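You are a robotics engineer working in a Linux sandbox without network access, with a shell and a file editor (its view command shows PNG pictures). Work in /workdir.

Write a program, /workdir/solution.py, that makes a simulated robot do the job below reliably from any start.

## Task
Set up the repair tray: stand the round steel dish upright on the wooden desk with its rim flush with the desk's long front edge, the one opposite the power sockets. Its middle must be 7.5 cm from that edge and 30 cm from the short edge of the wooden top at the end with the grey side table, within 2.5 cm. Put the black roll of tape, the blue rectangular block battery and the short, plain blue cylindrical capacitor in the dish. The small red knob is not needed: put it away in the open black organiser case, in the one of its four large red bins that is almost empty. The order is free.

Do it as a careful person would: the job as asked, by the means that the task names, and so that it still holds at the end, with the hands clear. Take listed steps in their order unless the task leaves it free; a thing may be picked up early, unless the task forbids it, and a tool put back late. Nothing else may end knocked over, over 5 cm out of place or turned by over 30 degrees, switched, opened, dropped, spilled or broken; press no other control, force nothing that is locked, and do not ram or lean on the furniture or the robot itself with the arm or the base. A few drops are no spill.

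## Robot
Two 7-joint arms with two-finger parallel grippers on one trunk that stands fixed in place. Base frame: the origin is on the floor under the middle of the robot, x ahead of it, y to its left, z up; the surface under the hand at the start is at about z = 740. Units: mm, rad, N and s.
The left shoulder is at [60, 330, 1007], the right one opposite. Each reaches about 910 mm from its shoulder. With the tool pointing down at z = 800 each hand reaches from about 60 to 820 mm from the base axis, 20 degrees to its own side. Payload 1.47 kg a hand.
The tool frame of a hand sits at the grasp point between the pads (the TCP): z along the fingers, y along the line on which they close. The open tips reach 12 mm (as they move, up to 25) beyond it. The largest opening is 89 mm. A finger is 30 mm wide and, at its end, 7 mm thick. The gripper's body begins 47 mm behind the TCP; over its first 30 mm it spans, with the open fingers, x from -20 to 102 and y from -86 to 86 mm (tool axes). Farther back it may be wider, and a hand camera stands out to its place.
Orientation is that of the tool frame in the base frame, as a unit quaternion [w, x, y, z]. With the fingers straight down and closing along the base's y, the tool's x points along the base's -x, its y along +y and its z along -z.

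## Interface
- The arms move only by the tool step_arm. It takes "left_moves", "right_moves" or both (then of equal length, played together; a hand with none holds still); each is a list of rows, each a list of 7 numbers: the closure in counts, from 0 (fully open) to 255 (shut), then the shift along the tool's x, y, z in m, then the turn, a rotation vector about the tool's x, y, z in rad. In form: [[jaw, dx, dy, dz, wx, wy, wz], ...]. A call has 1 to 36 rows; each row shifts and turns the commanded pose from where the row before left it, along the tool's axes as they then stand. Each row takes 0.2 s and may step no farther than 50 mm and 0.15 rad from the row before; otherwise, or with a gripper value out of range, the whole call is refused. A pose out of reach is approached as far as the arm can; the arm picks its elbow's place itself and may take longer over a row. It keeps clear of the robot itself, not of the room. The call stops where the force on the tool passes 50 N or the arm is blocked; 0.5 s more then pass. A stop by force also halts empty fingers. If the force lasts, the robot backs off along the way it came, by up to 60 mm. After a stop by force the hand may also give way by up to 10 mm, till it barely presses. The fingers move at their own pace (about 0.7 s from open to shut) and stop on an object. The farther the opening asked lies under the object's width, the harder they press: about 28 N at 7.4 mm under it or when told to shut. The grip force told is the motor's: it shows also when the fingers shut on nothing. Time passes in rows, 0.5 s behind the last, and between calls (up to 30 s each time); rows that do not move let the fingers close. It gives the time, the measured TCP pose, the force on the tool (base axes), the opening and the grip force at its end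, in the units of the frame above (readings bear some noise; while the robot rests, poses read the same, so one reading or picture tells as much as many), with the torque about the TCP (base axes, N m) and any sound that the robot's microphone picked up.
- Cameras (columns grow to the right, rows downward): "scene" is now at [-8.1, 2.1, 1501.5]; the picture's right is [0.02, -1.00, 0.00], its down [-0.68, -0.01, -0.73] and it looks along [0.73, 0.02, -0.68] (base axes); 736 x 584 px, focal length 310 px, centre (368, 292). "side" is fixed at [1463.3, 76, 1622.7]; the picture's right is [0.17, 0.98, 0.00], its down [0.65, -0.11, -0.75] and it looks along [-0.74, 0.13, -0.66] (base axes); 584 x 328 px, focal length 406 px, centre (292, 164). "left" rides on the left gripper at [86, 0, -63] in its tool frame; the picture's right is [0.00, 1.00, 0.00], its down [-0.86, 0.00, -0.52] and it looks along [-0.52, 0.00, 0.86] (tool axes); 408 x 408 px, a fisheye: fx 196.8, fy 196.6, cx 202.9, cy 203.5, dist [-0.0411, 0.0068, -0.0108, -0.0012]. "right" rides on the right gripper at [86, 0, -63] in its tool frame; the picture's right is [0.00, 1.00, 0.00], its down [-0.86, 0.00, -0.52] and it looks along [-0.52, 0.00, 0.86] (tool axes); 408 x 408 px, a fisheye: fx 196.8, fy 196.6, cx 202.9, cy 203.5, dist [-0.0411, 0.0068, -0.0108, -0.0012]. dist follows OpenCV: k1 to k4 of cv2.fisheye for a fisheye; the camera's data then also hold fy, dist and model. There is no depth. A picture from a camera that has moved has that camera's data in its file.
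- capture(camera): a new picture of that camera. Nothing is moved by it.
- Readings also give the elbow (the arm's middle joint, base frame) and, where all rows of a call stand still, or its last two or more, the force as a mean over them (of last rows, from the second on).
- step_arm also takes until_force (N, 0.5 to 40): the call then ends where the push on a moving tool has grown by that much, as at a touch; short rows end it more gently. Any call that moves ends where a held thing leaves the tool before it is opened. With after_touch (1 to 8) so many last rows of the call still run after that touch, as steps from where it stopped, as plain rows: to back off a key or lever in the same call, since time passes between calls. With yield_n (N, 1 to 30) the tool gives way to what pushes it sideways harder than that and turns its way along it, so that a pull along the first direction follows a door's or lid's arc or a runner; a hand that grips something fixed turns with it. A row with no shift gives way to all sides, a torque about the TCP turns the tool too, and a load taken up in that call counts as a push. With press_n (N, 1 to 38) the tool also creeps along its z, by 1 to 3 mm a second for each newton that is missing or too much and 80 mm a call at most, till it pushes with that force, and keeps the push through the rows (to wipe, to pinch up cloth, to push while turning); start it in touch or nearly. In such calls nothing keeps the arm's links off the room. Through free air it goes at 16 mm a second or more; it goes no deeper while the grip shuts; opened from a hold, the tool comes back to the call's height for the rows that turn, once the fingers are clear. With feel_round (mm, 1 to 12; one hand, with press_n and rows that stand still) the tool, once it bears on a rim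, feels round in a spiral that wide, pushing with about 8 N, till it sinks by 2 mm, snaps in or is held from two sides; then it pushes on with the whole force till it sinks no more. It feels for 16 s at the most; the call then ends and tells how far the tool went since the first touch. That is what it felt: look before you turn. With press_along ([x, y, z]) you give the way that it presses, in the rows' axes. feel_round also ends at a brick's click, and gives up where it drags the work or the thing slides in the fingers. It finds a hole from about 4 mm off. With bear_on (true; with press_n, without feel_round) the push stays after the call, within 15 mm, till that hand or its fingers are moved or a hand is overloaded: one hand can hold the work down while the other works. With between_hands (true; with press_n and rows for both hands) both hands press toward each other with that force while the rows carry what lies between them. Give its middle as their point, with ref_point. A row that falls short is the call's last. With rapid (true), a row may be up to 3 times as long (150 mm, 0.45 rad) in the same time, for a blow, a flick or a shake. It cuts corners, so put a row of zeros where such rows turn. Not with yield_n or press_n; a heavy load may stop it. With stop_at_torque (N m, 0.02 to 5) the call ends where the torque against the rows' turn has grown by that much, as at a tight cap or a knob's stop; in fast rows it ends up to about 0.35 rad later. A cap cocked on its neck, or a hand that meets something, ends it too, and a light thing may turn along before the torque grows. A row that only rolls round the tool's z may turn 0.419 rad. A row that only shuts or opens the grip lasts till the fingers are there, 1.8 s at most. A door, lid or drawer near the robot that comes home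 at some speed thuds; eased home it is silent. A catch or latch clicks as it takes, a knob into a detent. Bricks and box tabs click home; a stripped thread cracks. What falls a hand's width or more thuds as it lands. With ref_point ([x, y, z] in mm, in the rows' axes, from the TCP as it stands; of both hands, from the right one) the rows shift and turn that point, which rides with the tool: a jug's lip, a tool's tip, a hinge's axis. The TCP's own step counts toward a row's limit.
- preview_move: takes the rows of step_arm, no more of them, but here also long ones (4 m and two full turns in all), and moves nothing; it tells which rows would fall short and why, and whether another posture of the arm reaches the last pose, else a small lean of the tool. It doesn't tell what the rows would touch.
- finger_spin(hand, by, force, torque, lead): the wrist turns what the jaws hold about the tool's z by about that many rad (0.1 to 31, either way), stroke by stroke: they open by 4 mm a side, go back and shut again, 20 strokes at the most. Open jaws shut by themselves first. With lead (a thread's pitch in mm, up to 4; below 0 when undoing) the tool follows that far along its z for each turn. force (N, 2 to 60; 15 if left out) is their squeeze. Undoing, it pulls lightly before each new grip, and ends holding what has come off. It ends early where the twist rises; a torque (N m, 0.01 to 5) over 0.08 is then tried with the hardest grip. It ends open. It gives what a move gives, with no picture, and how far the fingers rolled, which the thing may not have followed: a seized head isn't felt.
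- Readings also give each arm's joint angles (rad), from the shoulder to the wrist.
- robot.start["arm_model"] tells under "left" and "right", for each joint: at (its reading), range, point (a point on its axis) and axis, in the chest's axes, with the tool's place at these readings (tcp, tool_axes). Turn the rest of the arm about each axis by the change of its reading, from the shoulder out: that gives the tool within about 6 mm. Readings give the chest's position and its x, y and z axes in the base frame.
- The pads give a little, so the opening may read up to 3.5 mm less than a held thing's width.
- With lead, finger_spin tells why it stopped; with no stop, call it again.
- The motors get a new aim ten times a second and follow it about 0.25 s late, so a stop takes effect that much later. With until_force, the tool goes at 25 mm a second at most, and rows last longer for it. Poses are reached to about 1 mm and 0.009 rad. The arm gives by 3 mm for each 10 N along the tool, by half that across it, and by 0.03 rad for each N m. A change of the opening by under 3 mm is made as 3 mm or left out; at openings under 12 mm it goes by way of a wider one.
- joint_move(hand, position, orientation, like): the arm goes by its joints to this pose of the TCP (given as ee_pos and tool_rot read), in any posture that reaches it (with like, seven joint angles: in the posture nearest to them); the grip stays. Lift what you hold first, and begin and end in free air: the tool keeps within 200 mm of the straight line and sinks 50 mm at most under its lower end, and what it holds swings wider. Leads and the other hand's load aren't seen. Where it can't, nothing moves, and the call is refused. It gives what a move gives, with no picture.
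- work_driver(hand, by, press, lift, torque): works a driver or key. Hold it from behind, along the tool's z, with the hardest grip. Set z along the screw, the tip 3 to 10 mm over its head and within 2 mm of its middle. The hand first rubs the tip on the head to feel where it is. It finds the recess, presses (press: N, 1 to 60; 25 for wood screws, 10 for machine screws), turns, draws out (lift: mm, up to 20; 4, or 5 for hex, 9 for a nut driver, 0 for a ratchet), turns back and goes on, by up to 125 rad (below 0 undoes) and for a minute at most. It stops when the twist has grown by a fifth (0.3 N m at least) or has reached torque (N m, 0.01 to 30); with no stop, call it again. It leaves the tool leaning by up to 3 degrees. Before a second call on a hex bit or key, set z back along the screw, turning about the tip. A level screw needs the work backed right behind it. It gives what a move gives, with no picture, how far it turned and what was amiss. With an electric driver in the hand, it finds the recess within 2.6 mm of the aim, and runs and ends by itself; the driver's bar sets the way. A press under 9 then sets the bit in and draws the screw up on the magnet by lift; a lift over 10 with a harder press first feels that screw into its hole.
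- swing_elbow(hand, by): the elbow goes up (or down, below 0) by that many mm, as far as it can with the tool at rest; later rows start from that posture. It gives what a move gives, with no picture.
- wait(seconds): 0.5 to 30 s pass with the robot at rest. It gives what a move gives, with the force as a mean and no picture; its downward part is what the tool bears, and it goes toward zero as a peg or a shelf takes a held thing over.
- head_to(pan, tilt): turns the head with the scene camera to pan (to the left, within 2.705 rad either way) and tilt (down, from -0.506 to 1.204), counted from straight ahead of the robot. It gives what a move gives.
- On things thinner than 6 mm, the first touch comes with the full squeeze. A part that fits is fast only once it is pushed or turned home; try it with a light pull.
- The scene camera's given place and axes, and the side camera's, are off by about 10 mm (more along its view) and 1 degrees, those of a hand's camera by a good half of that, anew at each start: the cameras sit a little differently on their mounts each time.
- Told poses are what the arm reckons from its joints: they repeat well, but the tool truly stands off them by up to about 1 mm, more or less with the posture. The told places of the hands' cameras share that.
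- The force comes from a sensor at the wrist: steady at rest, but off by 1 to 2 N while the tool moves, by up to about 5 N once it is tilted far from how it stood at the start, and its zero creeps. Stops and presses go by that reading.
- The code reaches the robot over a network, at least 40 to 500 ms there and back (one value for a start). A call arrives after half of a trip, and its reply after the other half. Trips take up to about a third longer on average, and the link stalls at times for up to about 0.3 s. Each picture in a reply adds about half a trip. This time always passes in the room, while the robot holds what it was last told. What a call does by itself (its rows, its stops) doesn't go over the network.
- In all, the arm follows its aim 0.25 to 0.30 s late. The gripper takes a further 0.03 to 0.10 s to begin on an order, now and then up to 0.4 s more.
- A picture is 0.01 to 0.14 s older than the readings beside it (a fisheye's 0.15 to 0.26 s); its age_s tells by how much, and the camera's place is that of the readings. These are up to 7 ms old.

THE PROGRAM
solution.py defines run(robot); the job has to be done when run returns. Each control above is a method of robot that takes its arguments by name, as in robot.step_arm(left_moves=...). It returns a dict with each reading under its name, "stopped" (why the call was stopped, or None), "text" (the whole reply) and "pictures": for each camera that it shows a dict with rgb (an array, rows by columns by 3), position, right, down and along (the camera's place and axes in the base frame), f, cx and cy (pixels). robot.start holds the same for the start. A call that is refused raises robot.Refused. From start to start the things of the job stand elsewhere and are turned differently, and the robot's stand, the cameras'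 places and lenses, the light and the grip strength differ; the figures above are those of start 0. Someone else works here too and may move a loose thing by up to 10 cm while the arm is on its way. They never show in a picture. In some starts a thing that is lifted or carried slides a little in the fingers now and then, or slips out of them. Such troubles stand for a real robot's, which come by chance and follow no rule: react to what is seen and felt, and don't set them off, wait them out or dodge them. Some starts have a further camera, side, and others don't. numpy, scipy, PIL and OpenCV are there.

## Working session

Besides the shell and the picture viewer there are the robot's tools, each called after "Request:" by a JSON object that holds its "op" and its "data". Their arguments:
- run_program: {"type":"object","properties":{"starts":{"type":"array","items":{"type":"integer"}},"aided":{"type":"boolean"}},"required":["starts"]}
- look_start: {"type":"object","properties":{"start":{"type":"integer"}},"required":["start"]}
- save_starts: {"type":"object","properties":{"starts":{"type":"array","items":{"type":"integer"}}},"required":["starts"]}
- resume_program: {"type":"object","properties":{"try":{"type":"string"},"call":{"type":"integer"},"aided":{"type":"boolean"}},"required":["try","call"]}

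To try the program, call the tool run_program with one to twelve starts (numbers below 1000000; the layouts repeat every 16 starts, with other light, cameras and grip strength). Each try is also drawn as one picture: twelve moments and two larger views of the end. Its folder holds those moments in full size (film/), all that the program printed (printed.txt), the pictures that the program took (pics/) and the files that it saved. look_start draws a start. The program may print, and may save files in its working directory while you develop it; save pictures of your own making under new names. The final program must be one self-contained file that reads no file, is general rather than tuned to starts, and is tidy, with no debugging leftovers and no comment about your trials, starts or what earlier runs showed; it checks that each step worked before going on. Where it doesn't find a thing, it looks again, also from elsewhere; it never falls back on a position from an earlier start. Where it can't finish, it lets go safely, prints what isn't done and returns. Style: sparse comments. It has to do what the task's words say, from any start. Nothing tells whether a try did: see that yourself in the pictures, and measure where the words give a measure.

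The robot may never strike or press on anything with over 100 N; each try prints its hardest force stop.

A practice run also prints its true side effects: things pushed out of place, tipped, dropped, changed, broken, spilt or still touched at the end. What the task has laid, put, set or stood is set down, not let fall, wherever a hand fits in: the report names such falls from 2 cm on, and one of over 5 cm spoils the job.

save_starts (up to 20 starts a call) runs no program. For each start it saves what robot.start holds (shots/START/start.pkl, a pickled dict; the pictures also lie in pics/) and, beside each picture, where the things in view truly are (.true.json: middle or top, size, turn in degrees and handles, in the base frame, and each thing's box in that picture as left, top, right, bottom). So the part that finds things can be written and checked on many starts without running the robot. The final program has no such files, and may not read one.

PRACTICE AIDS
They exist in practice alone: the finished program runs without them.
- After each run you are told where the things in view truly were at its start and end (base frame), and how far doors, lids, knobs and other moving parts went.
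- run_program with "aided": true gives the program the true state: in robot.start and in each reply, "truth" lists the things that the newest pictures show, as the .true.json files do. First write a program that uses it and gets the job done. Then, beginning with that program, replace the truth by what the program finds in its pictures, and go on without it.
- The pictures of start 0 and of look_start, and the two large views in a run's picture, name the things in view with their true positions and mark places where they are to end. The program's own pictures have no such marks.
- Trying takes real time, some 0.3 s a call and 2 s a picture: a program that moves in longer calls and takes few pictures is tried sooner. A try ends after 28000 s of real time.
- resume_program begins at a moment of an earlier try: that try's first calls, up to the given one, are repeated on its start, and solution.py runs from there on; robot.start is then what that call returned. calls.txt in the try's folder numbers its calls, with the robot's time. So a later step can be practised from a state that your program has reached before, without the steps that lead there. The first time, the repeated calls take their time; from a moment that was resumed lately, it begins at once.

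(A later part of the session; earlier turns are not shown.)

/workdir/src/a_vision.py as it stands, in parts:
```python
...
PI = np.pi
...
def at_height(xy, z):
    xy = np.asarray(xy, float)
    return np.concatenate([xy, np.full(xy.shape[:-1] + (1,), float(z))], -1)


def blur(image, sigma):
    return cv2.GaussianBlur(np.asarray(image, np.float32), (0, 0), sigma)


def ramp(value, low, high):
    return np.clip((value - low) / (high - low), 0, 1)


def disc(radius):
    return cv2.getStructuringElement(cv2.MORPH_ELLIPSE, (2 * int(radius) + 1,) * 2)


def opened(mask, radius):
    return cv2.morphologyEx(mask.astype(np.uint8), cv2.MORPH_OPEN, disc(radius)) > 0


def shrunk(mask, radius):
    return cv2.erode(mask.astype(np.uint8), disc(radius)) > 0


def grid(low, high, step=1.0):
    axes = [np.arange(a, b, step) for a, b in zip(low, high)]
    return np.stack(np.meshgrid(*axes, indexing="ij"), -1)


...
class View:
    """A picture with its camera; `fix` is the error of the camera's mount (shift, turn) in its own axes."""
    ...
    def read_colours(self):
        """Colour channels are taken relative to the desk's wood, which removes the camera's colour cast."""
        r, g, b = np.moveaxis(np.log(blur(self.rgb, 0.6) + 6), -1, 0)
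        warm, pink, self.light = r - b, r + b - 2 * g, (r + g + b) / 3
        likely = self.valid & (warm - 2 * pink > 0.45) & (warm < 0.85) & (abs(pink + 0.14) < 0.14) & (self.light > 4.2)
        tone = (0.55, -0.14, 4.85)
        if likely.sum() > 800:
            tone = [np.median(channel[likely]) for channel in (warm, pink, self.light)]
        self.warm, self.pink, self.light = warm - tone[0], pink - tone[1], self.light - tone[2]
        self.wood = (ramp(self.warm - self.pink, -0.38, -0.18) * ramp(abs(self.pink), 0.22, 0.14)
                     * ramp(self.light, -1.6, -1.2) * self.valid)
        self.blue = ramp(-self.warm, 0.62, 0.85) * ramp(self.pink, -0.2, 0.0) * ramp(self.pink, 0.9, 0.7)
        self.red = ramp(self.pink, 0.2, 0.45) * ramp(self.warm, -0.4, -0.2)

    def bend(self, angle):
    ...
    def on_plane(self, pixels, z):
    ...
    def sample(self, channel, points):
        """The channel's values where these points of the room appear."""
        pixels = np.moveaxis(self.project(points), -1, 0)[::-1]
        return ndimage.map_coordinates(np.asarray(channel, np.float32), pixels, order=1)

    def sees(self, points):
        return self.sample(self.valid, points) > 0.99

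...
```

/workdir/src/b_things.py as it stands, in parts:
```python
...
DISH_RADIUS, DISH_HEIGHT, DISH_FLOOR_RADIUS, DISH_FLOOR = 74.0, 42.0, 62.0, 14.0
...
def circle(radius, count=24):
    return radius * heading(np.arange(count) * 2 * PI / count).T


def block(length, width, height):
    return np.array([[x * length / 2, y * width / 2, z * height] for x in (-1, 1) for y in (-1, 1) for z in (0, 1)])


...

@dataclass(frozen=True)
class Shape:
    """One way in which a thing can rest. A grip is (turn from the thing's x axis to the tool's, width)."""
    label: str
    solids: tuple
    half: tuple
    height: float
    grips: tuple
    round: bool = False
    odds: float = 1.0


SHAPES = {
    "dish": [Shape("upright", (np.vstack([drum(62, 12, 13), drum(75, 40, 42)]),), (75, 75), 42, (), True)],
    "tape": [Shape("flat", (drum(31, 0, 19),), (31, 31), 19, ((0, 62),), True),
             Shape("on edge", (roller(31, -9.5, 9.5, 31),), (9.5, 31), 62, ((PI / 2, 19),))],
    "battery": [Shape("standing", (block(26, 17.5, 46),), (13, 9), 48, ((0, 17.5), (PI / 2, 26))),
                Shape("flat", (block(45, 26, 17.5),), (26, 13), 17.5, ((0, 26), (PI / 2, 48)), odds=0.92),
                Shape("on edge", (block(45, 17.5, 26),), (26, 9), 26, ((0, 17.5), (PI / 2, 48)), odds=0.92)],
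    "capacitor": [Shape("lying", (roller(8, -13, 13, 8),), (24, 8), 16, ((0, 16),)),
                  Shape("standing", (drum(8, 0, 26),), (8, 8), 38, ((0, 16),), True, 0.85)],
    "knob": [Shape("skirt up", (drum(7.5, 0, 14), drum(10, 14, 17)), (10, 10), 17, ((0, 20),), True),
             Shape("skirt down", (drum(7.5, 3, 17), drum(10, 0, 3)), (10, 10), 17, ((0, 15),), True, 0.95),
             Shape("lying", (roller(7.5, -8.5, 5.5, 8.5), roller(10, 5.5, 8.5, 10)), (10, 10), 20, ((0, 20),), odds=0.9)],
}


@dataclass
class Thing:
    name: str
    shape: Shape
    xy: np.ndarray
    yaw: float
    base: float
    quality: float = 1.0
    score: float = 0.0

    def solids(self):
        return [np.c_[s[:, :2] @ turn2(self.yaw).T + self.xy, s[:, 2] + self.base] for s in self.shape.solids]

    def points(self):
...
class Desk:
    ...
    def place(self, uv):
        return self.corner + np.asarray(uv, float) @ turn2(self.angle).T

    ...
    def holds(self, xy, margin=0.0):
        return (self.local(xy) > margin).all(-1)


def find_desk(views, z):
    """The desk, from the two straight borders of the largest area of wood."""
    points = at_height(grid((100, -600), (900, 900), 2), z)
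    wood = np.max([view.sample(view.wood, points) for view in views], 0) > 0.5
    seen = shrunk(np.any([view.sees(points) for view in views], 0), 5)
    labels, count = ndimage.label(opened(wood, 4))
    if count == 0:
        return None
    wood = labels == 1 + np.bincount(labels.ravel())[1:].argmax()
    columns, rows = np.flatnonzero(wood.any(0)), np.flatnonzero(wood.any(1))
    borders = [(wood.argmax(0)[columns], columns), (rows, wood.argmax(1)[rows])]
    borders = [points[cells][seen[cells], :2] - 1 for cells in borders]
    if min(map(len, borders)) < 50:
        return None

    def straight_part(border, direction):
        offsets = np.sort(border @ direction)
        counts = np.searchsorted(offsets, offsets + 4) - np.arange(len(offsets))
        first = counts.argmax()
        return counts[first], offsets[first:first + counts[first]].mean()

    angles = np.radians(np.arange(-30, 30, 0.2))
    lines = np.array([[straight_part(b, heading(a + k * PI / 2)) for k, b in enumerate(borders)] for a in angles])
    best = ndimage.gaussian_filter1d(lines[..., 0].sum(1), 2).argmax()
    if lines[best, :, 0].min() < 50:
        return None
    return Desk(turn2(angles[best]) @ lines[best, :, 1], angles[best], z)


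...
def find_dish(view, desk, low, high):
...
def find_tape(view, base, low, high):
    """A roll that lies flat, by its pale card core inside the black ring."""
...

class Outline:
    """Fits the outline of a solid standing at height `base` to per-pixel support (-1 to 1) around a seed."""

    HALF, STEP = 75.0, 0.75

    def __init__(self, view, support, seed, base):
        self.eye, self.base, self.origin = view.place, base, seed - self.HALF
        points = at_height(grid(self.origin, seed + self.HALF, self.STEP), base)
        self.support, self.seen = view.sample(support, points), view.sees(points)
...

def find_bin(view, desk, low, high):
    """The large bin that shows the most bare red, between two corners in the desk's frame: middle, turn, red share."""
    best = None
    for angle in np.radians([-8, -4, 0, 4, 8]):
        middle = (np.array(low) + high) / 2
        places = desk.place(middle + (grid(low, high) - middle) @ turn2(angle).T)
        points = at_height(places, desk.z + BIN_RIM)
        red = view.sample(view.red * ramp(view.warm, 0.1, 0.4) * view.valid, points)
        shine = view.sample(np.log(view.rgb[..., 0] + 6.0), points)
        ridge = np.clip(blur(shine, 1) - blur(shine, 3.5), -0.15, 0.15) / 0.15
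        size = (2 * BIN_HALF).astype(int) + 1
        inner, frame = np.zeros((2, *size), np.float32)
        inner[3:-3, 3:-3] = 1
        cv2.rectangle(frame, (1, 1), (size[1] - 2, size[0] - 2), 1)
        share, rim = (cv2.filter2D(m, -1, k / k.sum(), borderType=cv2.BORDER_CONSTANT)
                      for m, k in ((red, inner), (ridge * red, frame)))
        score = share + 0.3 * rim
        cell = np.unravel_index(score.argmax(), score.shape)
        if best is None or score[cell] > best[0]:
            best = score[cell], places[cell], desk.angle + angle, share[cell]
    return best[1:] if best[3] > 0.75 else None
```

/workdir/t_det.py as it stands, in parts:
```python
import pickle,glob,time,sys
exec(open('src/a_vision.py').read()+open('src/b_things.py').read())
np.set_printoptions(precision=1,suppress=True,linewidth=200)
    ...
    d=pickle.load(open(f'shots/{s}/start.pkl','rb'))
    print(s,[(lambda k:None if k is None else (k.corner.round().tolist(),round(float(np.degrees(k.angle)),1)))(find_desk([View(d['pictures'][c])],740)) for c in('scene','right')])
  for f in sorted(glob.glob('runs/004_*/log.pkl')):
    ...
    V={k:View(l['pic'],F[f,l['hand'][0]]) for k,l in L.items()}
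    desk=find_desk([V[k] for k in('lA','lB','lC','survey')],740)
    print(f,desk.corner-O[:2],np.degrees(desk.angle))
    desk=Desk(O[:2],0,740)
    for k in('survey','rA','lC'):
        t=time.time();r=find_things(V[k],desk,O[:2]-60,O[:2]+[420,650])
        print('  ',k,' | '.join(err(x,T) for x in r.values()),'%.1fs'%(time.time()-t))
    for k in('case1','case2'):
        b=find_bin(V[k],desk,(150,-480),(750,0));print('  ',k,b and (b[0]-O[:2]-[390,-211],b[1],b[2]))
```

View /workdir/view/a.png

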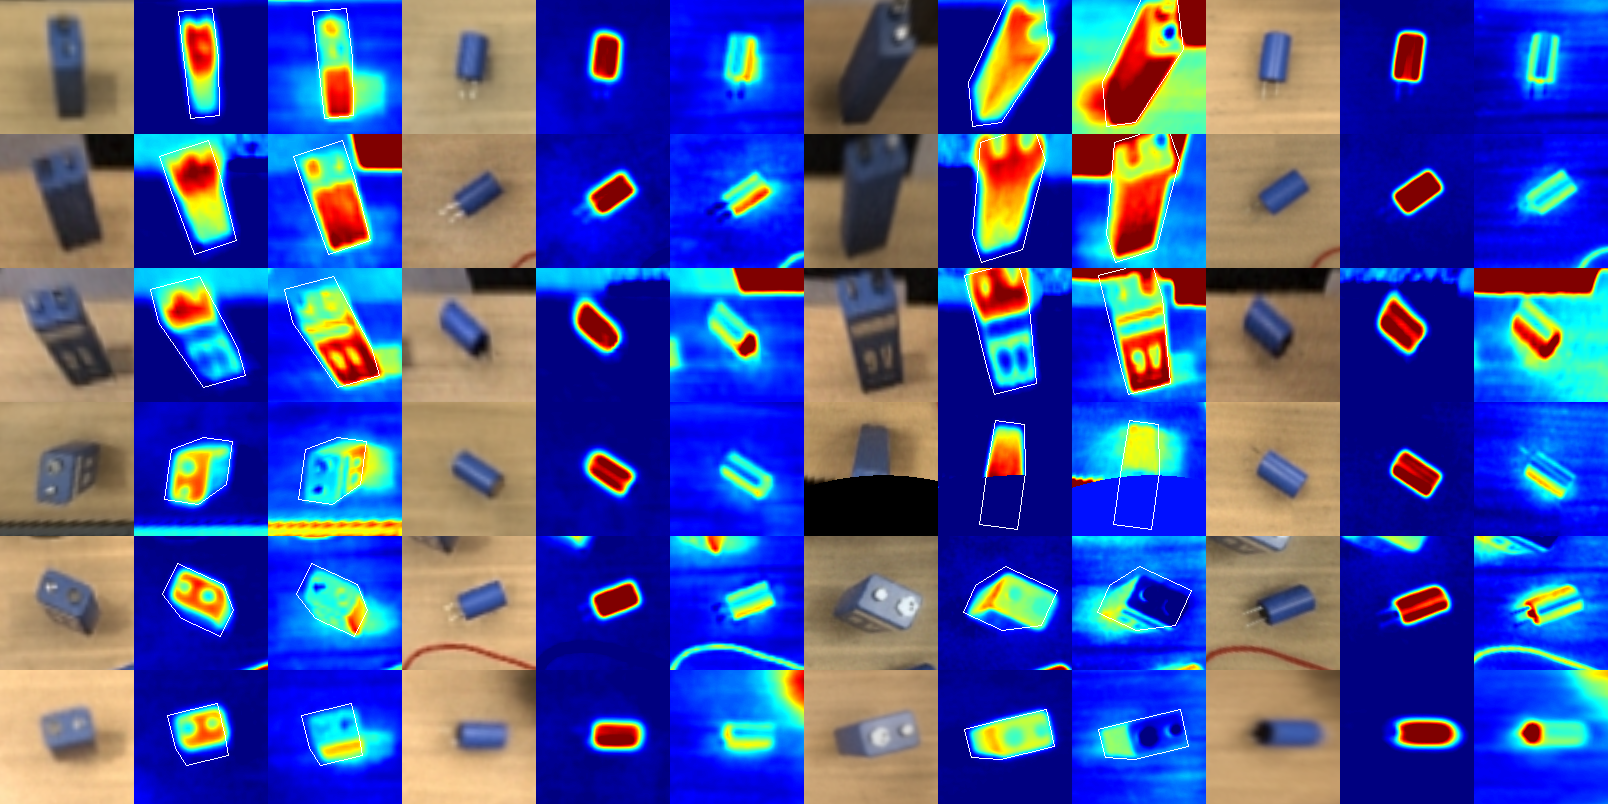

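```bash
cd /workdir; python3 - <<'E'
s=open('src/a_vision.py').read()
s=s.replace('''        self.wood = (ramp(self.warm - self.pink, -0.38, -0.18) * ramp(abs(self.pink), 0.22, 0.14)
                     * ramp(self.light, -1.6, -1.2) * self.valid)
        self.blue = ramp(-self.warm, 0.62, 0.85) * ramp(self.pink, -0.2, 0.0) * ramp(self.pink, 0.9, 0.7)
        self.red = ramp(self.pink, 0.2, 0.45) * ramp(self.warm, -0.4, -0.2)
''','''        self.wood = (ramp(self.warm - self.pink, -0.38, -0.18) * ramp(abs(self.pink), 0.22, 0.14)
                     * ramp(self.warm, 0.7, 0.5) * ramp(self.light, -1.6, -1.2) * self.valid)
        self.green = ramp(self.pink, -0.1, -0.25)
        self.red = ramp(self.pink, 0.2, 0.45) * ramp(self.warm, -0.4, -0.2)
''')
open('src/a_vision.py','w').write(s)
s=open('src/b_things.py').read()
s=s.replace("block(26, 17.5, 46)","block(25.5, 16.5, 45.5)").replace("block(45, 26, 17.5)","block(45, 25.5, 17)").replace("block(45, 17.5, 26)","block(45, 16.5, 26)")
s=s.replace('''def find_desk(views, z):
    """The desk, from the two straight borders of the largest area of wood."""''','''def find_desk(views, z, witnesses):
    """The desk, from the two straight borders of the largest area that so many views show as wood."""''')
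s=s.replace("wood = np.max([view.sample(view.wood, points) for view in views], 0) > 0.5","wood = np.sum([view.sample(view.wood, points) > 0.5 for view in views], 0) >= witnesses")
s=s.replace("seen = shrunk(np.any([view.sees(points) for view in views], 0), 5)","seen = shrunk(np.sum([view.sees(points) for view in views], 0) >= witnesses, 5)")
a=s.index("class Outline:");b=s.index("def find_bin")
s=s[:a]+'''@dataclass
class Cues:
    """Per pixel: support for a thing being there (-1 to 1), its own colour, and what must not border on it."""
    support: np.ndarray
    colour: np.ndarray
    foreign: np.ndarray

    def without(self, mask):
        return Cues(np.where(mask, np.minimum(self.support, -0.2), self.support), self.colour * ~mask,
                    self.foreign * ~mask)


class Outline:
    """Fits the outline of a thing that rests at height `base` to the cues around a seed."""

    HALF, STEP = 75.0, 0.75

    def __init__(self, view, cues, seed, base):
        self.eye, self.base, self.seed, self.origin = view.place, base, seed, seed - self.HALF
        points = at_height(grid(self.origin, seed + self.HALF, self.STEP), base)
        self.seen = view.sees(points)
        self.support = blur(view.sample(cues.support, points) * self.seen, 1.3)
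        self.colour, self.foreign = view.sample(cues.colour, points), view.sample(cues.foreign, points)

    def draw(self, thing):
        mask = np.zeros(self.support.shape, np.uint8)
        for corners in thing.solids():
            spread = (self.eye[2] - self.base) / (self.eye[2] - corners[:, 2:])
            cells = (self.eye[:2] + (corners[:, :2] - self.eye[:2]) * spread - self.origin) / self.STEP
            cv2.fillConvexPoly(mask, cv2.convexHull(np.rint(cells[:, ::-1] * 16).astype(np.int32)), 1, cv2.LINE_8, 4)
        return mask

    def fit(self, name, shape):
        def posed(x):
            return Thing(name, shape, x[:2], x[2] / 15, self.base)

        def cost(x):
            mask = self.draw(posed(x))
            return -cv2.mean(self.support, mask)[0] * cv2.countNonZero(mask)

        feet = [self.seed + (self.eye[:2] - self.seed) * k * shape.height / (self.eye[2] - self.base) for k in (0.5, 1)]
        yaws = [0] if shape.round else np.arange(6) * PI / (3 if name == "knob" else 6)
        results = []
        for yaw in yaws:
            x = min((np.array([*(foot + shift), 15 * yaw]) for foot in feet for shift in [0, *circle(7, 6)]), key=cost)
            simplex = x + np.vstack([np.zeros(3), 3 * np.eye(3)])
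            results.append(minimize(cost, x, method="Nelder-Mead",
                                    options={"initial_simplex": simplex, "xatol": 0.2, "fatol": 2.0, "maxfev": 100}))
        thing = posed(min(results, key=lambda result: result.fun).x)
        mask = self.draw(thing)
        inside = (mask > 0) & self.seen
        around = (cv2.dilate(mask, disc(9)) > cv2.dilate(mask, disc(3))) & self.seen
        if inside.sum() <= 0.75 * mask.sum() or not around.any():
            thing.quality = 0.0
            return thing
        coloured = min(1.0, self.colour[inside].mean() / COLOUR_SHARE[name])
        thing.quality = coloured * ramp(self.support[inside], -0.5, 0.3).mean() - self.foreign[around].mean()
        thing.score = thing.quality ** 3 * inside.sum() * shape.odds
        return thing


def seeds_of(view, colour, desk, low, high, radius, longest):
    """Where compact blobs of a colour, at least 2 * radius wide, appear on the desk's plane."""
    blobs = view.sample(colour * view.valid, at_height(grid(low, high), desk.z)) > 0.5
    blobs = opened(cv2.morphologyEx(blobs.astype(np.uint8), cv2.MORPH_CLOSE, disc(2)), radius)
    count, _, stats, middles = cv2.connectedComponentsWithStats(blobs.astype(np.uint8))
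    seeds = [low + middles[k][::-1] for k in range(1, count) if np.hypot(*stats[k, 2:4]) < longest]
    return [seed for seed in seeds if desk.holds(seed, -70)]


def find_solid(view, name, cues, seeds, desk, dish):
    """The best fit of a thing to any of the seeds, resting on the desk or in the dish."""
    found = []
    for seed in seeds:
        bases = [desk.z]
        if dish is not None and np.linalg.norm(seed - dish.xy) < 2 * DISH_RADIUS:
            bases.append(desk.z + DISH_FLOOR)
        for base in bases:
            start = seed + (view.place[:2] - seed) * (base - desk.z) / (view.place[2] - desk.z)
            outline = Outline(view, cues, start, base)
            for shape in SHAPES[name]:
                thing = outline.fit(name, shape)
                inside = dish is not None and np.linalg.norm(thing.xy - dish.xy) < DISH_RADIUS - 5
                if inside == (base > desk.z) and desk.holds(thing.xy, -5) and thing.quality > 0.5:
                    found.append(thing)
    return max(found, key=lambda thing: thing.score, default=None)


def blue_cues(view, bare):
    """The battery's sides look dull, not blue; on bare wood that counts for it as well."""
    hue = (1 - view.green) * ramp(view.pink, 0.9, 0.7)
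    blue = np.where(bare, ramp(-view.warm, 0.5, 0.75), ramp(-view.warm, 0.65, 0.85)) * hue
    tint = np.maximum(ramp(-view.warm, 0.2, 0.45), ramp(-view.warm, 0.03, 0.2) * ramp(view.light, -0.3, -0.6))
    dull = cv2.morphologyEx(np.float32(tint * hue * (1 - view.red)), cv2.MORPH_CLOSE, disc(2))
    support = blue + (1 - blue) * (dull * np.where(bare, 1.7, 0.95 * ramp(view.light, -0.1, -0.6)) - 1)
    foreign = np.where(bare, (1 - view.wood) * (1 - view.red) + view.green, blue)
    return {"battery": Cues(support, blue, foreign),
            "capacitor": Cues(support, ramp(-view.warm, 0.8, 1.05) * hue, foreign)}


def find_things(view, desk, low, high, known_dish=None):
    """The things of the job that the view shows between two corners of the desk's plane."""
    found = {"dish": find_dish(view, desk, low, high)}
    dish = found["dish"] or known_dish
    tape = find_tape(view, desk.z, low, high)
    if dish is not None and (tape is None or np.linalg.norm(tape.xy - dish.xy) < DISH_RADIUS):
        tape = find_tape(view, desk.z + DISH_FLOOR, dish.xy - 50, dish.xy + 50)
    found["tape"] = tape

    pixels = np.moveaxis(np.indices(view.valid.shape)[::-1], 0, -1)
    covered = view.outline([solid for thing in (dish, tape) if thing for solid in thing.solids()])
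    bare = desk.holds(view.on_plane(pixels, desk.z), 3) & shrunk(~covered, 2)
    cues = blue_cues(view, bare)
    readings = []
    for order in (("battery", "capacitor"), ("capacitor", "battery")):
        things = []
        for name in order:
            taken = ~shrunk(~view.outline([solid for thing in things for solid in thing.solids()]), 2)
            left = cues[name].without(taken)
            thing = find_solid(view, name, left, seeds_of(view, left.colour, desk, low, high, 3, 130), desk, dish)
            things += [thing] if thing else []
        readings.append(things)
    found.update({thing.name: thing for thing in max(readings, key=lambda things: sum(t.score for t in things))})

    red = Cues(2 * view.red - 1, view.red, view.red + 2 * view.green)
    found["knob"] = find_solid(view, "knob", red, seeds_of(view, view.red, desk, low, high, 5, 70), desk, dish)
    return {name: thing for name, thing in found.items() if thing}


'''+s[b:]
s=s.replace('''

@dataclass
class Thing:''','''COLOUR_SHARE = {"battery": 0.2, "capacitor": 0.5, "knob": 0.7}


@dataclass
class Thing:''')
open('src/b_things.py','w').write(s)
s=open('t_det.py').read()
s=s.replace("(find_desk([View(d['pictures'][c])],740)) for c in('scene','right')])","(find_desk([View(d['pictures'][c]) for c in('scene','right','left')],740,2))],end='')")
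s=s.replace("'survey')],740)","'survey')],740,1)").replace("for k in('case1','case2'):","for k in():").replace("('survey','rA','lC')","('survey','rA','rB','rC','lA','lB','lC')")
open('t_det.py','w').write(s)
E
python3 t_det.py
```

```text
0 [([353.0, -55.0], 0.8)]1 [([344.0, -47.0], 0.2)]2 [([249.0, -55.0], -0.6)]3 [([340.0, -93.0], 0.2)]4 [([297.0, -149.0], -0.6)]5 [([292.0, -91.0], 0.2)]6 [([349.0, -49.0], 0.2)]7 [([346.0, -52.0], -0.0)]8 [([350.0, -151.0], -0.2)]9 [([255.0, -99.0], -0.4)]10 [([302.0, -145.0], 0.4)]11 [([299.0, -54.0], 0.2)]12 [([249.0, -157.0], -0.0)]13 [([250.0, -149.0], -0.2)]14 [([255.0, -99.0], 0.6)]15 [([293.0, -98.0], -0.2)]runs/004_start0/log.pkl [1.3 0.7] 0.1999999999998927
   survey dish 1.6 q0.89 | tape 0.3 q0.82 | batt 2.1 3deg q0.88 | capa 1.1 2deg q0.92 | knob 1.5 q0.94 1.3s
   rA dish 1.7 q0.66 | tape 2.6 q0.91 | batt 2.1 4deg q0.86 | capa 0.4 1deg q0.97 | knob 2.9 q0.97 0.7s
   rB tape 2.2 q0.88 | batt 0.5 -5deg q0.97 | capa 2.0 -1deg q0.96 | knob 3.4 q0.92 0.8s
   rC tape 3.1 q0.93 | batt 1.3 0deg q0.95 | capa 1.9 -0deg q0.89 | knob 3.6 q0.94 1.1s
   lA dish 0.6 q0.93 | tape 1.3 q0.83 | batt 1.7 13deg q0.90 | capa 2.4 -0deg q0.85 0.7s
   lB dish 1.5 q0.75 | tape 0.8 q0.97 | batt 1.2 5deg q0.92 | capa 2.4 -2deg q0.92 1.6s
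   lC dish 0.4 q0.89 | batt 3.8 -23deg q0.81 | knob(lying) 103.7 -15deg q0.75 1.6s
runs/004_start10/log.pkl [-0.6  2.5] -1.0658141036401502e-13
   survey dish 2.1 q0.91 | tape 1.0 q0.92 | batt 1.4 -3deg q0.86 | capa 0.8 -1deg q0.86 | knob 1.8 q0.88 1.3s
   rA dish 6.0 q0.62 | tape 2.9 q0.76 | batt 4.5 5deg q0.91 | capa 1.8 1deg q0.97 | knob 1.9 q0.91 0.6s
   rB batt 2.4 7deg q0.90 | capa 1.5 1deg q0.95 | knob 1.5 q0.90 0.7s
   rC tape 2.6 q0.84 | batt 0.5 14deg q0.90 | capa 0.5 0deg q0.84 | knob 1.7 q0.92 1.1s
   lA dish 1.7 q0.92 | tape 1.5 q0.81 | capa 0.3 -7deg q0.81 | knob 1.5 q0.88 0.4s
   lB dish 1.7 q0.74 | tape 1.1 q0.94 | batt 1.6 9deg q0.94 | capa 0.8 -1deg q0.85 | knob 1.8 q0.96 0.9s
   lC dish 1.3 q0.91 | knob(lying) 309.5 -61deg q0.73 1.0s
runs/004_start12/log.pkl [2.  2.2] 0.1999999999998927
   survey dish 1.4 q0.95 | tape 1.1 q0.96 | batt 2.9 15deg q0.86 | capa 1.2 -3deg q0.91 | knob 1.9 q0.92 1.2s
   rA dish 3.1 q0.64 | tape 0.9 q0.87 | batt 3.2 -6deg q0.96 | capa 1.1 -5deg q0.91 | knob 0.3 q0.96 0.6s
   rB tape 0.8 q0.71 | batt 1.4 6deg q0.79 | capa 1.5 -1deg q0.97 | knob 0.3 q0.90 0.7s
   rC tape 0.8 q0.92 | batt 6.2 -79deg q0.72 | capa 1.0 -1deg q0.93 | knob 0.9 q0.92 1.0s
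   lA dish 0.9 q0.96 | tape 1.4 q0.89 | batt 60.1 -48deg q0.59 0.3s
   lB dish 0.5 q0.78 | tape 1.4 q0.90 | capa 2.9 2deg q0.97 0.6s
   lC dish 0.3 q0.88 | knob(lying) 112.6 51deg q0.72 0.6s
runs/004_start15/log.pkl [-0.5  0.2] 0.1999999999998927
   survey dish 0.4 q0.87 | tape 0.7 q0.92 | batt 1.8 -3deg q0.91 | capa 1.2 -0deg q0.89 | knob 1.1 q0.88 1.0s
   rA dish 0.9 q0.62 | tape 1.4 q0.81 | capa 0.4 -1deg q0.98 | knob 1.3 q0.90 0.7s
   rB tape 1.5 q0.86 | capa 1.1 2deg q0.94 | knob 0.7 q0.97 0.8s
   rC tape 1.3 q0.89 | capa 1.5 -2deg q0.91 | knob 0.8 q0.93 1.2s
   lA dish 0.5 q0.85 | tape 0.5 q0.76 | capa 3.8 6deg q0.76 | knob 1.7 q0.88 0.8s
   lB dish 0.7 q0.73 | tape 0.8 q0.91 | capa 0.2 2deg q0.91 0.8s
   lC dish 0.8 q0.86 | knob(lying) 325.8 -34deg q0.64 0.9s
runs/004_start2/log.pkl [3.1 1. ] 0.5999999999998913
   survey dish 0.4 q0.88 | tape 1.7 q0.95 | batt 1.6 -5deg q0.89 | capa 2.0 -1deg q0.96 | knob 1.4 q0.83 1.3s
   rA tape 1.7 q0.88 | batt 2.4 4deg q0.87 | capa 3.3 -2deg q0.96 | knob 2.7 q0.90 0.7s
   rB tape 2.1 q0.80 | batt 4.0 -15deg q0.73 | capa 4.1 -3deg q0.67 | knob 2.4 q0.97 0.7s
   rC tape 1.6 q0.92 | batt 2.5 -1deg q0.96 | capa 4.0 -0deg q0.95 | knob 2.3 q0.95 1.1s
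   lA dish 1.5 q0.90 | tape 2.7 q0.84 | batt 4.2 7deg q0.94 | capa 1.6 -2deg q0.82 | knob 1.5 q0.83 1.0s
   lB dish 0.4 q0.70 | tape 2.3 q0.76 | batt 3.0 -0deg q0.98 | capa 2.4 0deg q0.94 0.9s
   lC dish 0.7 q0.92 | capa 1.8 0deg q0.56 | knob(lying) 371.0 -44deg q0.70 0.8s
runs/004_start8/log.pkl [-2.5  4.4] -0.2000000000001059
   survey dish 1.3 q0.87 | tape 2.4 q0.76 | batt 2.4 -0deg q0.83 | capa 2.0 0deg q0.93 | knob 1.9 q0.83 1.3s
   rA dish 3.9 q0.63 | tape 1.9 q0.84 | batt 1.1 -0deg q0.93 | capa 3.7 1deg q0.92 | knob 1.9 q0.91 1.0s
   rB tape 2.0 q0.88 | batt 1.4 -14deg q0.88 | knob 1.4 q0.87 0.8s
   rC tape 2.1 q0.94 | batt 1.3 8deg q0.81 | capa 3.0 1deg q0.96 | knob 1.3 q0.97 1.0s
   lA dish 1.2 q0.96 | tape 3.8 q0.73 | batt 4.6 -7deg q0.88 | capa 2.3 2deg q0.95 | knob 2.6 q0.88 1.2s
   lB dish 1.6 q0.75 | tape 2.7 q0.89 | batt 3.7 -12deg q0.89 | capa 2.2 0deg q0.91 | knob 2.6 q0.97 0.8s
   lC dish 0.7 q0.87 | capa 1.7 2deg q0.71 | knob 1.9 q0.81 1.2s
```

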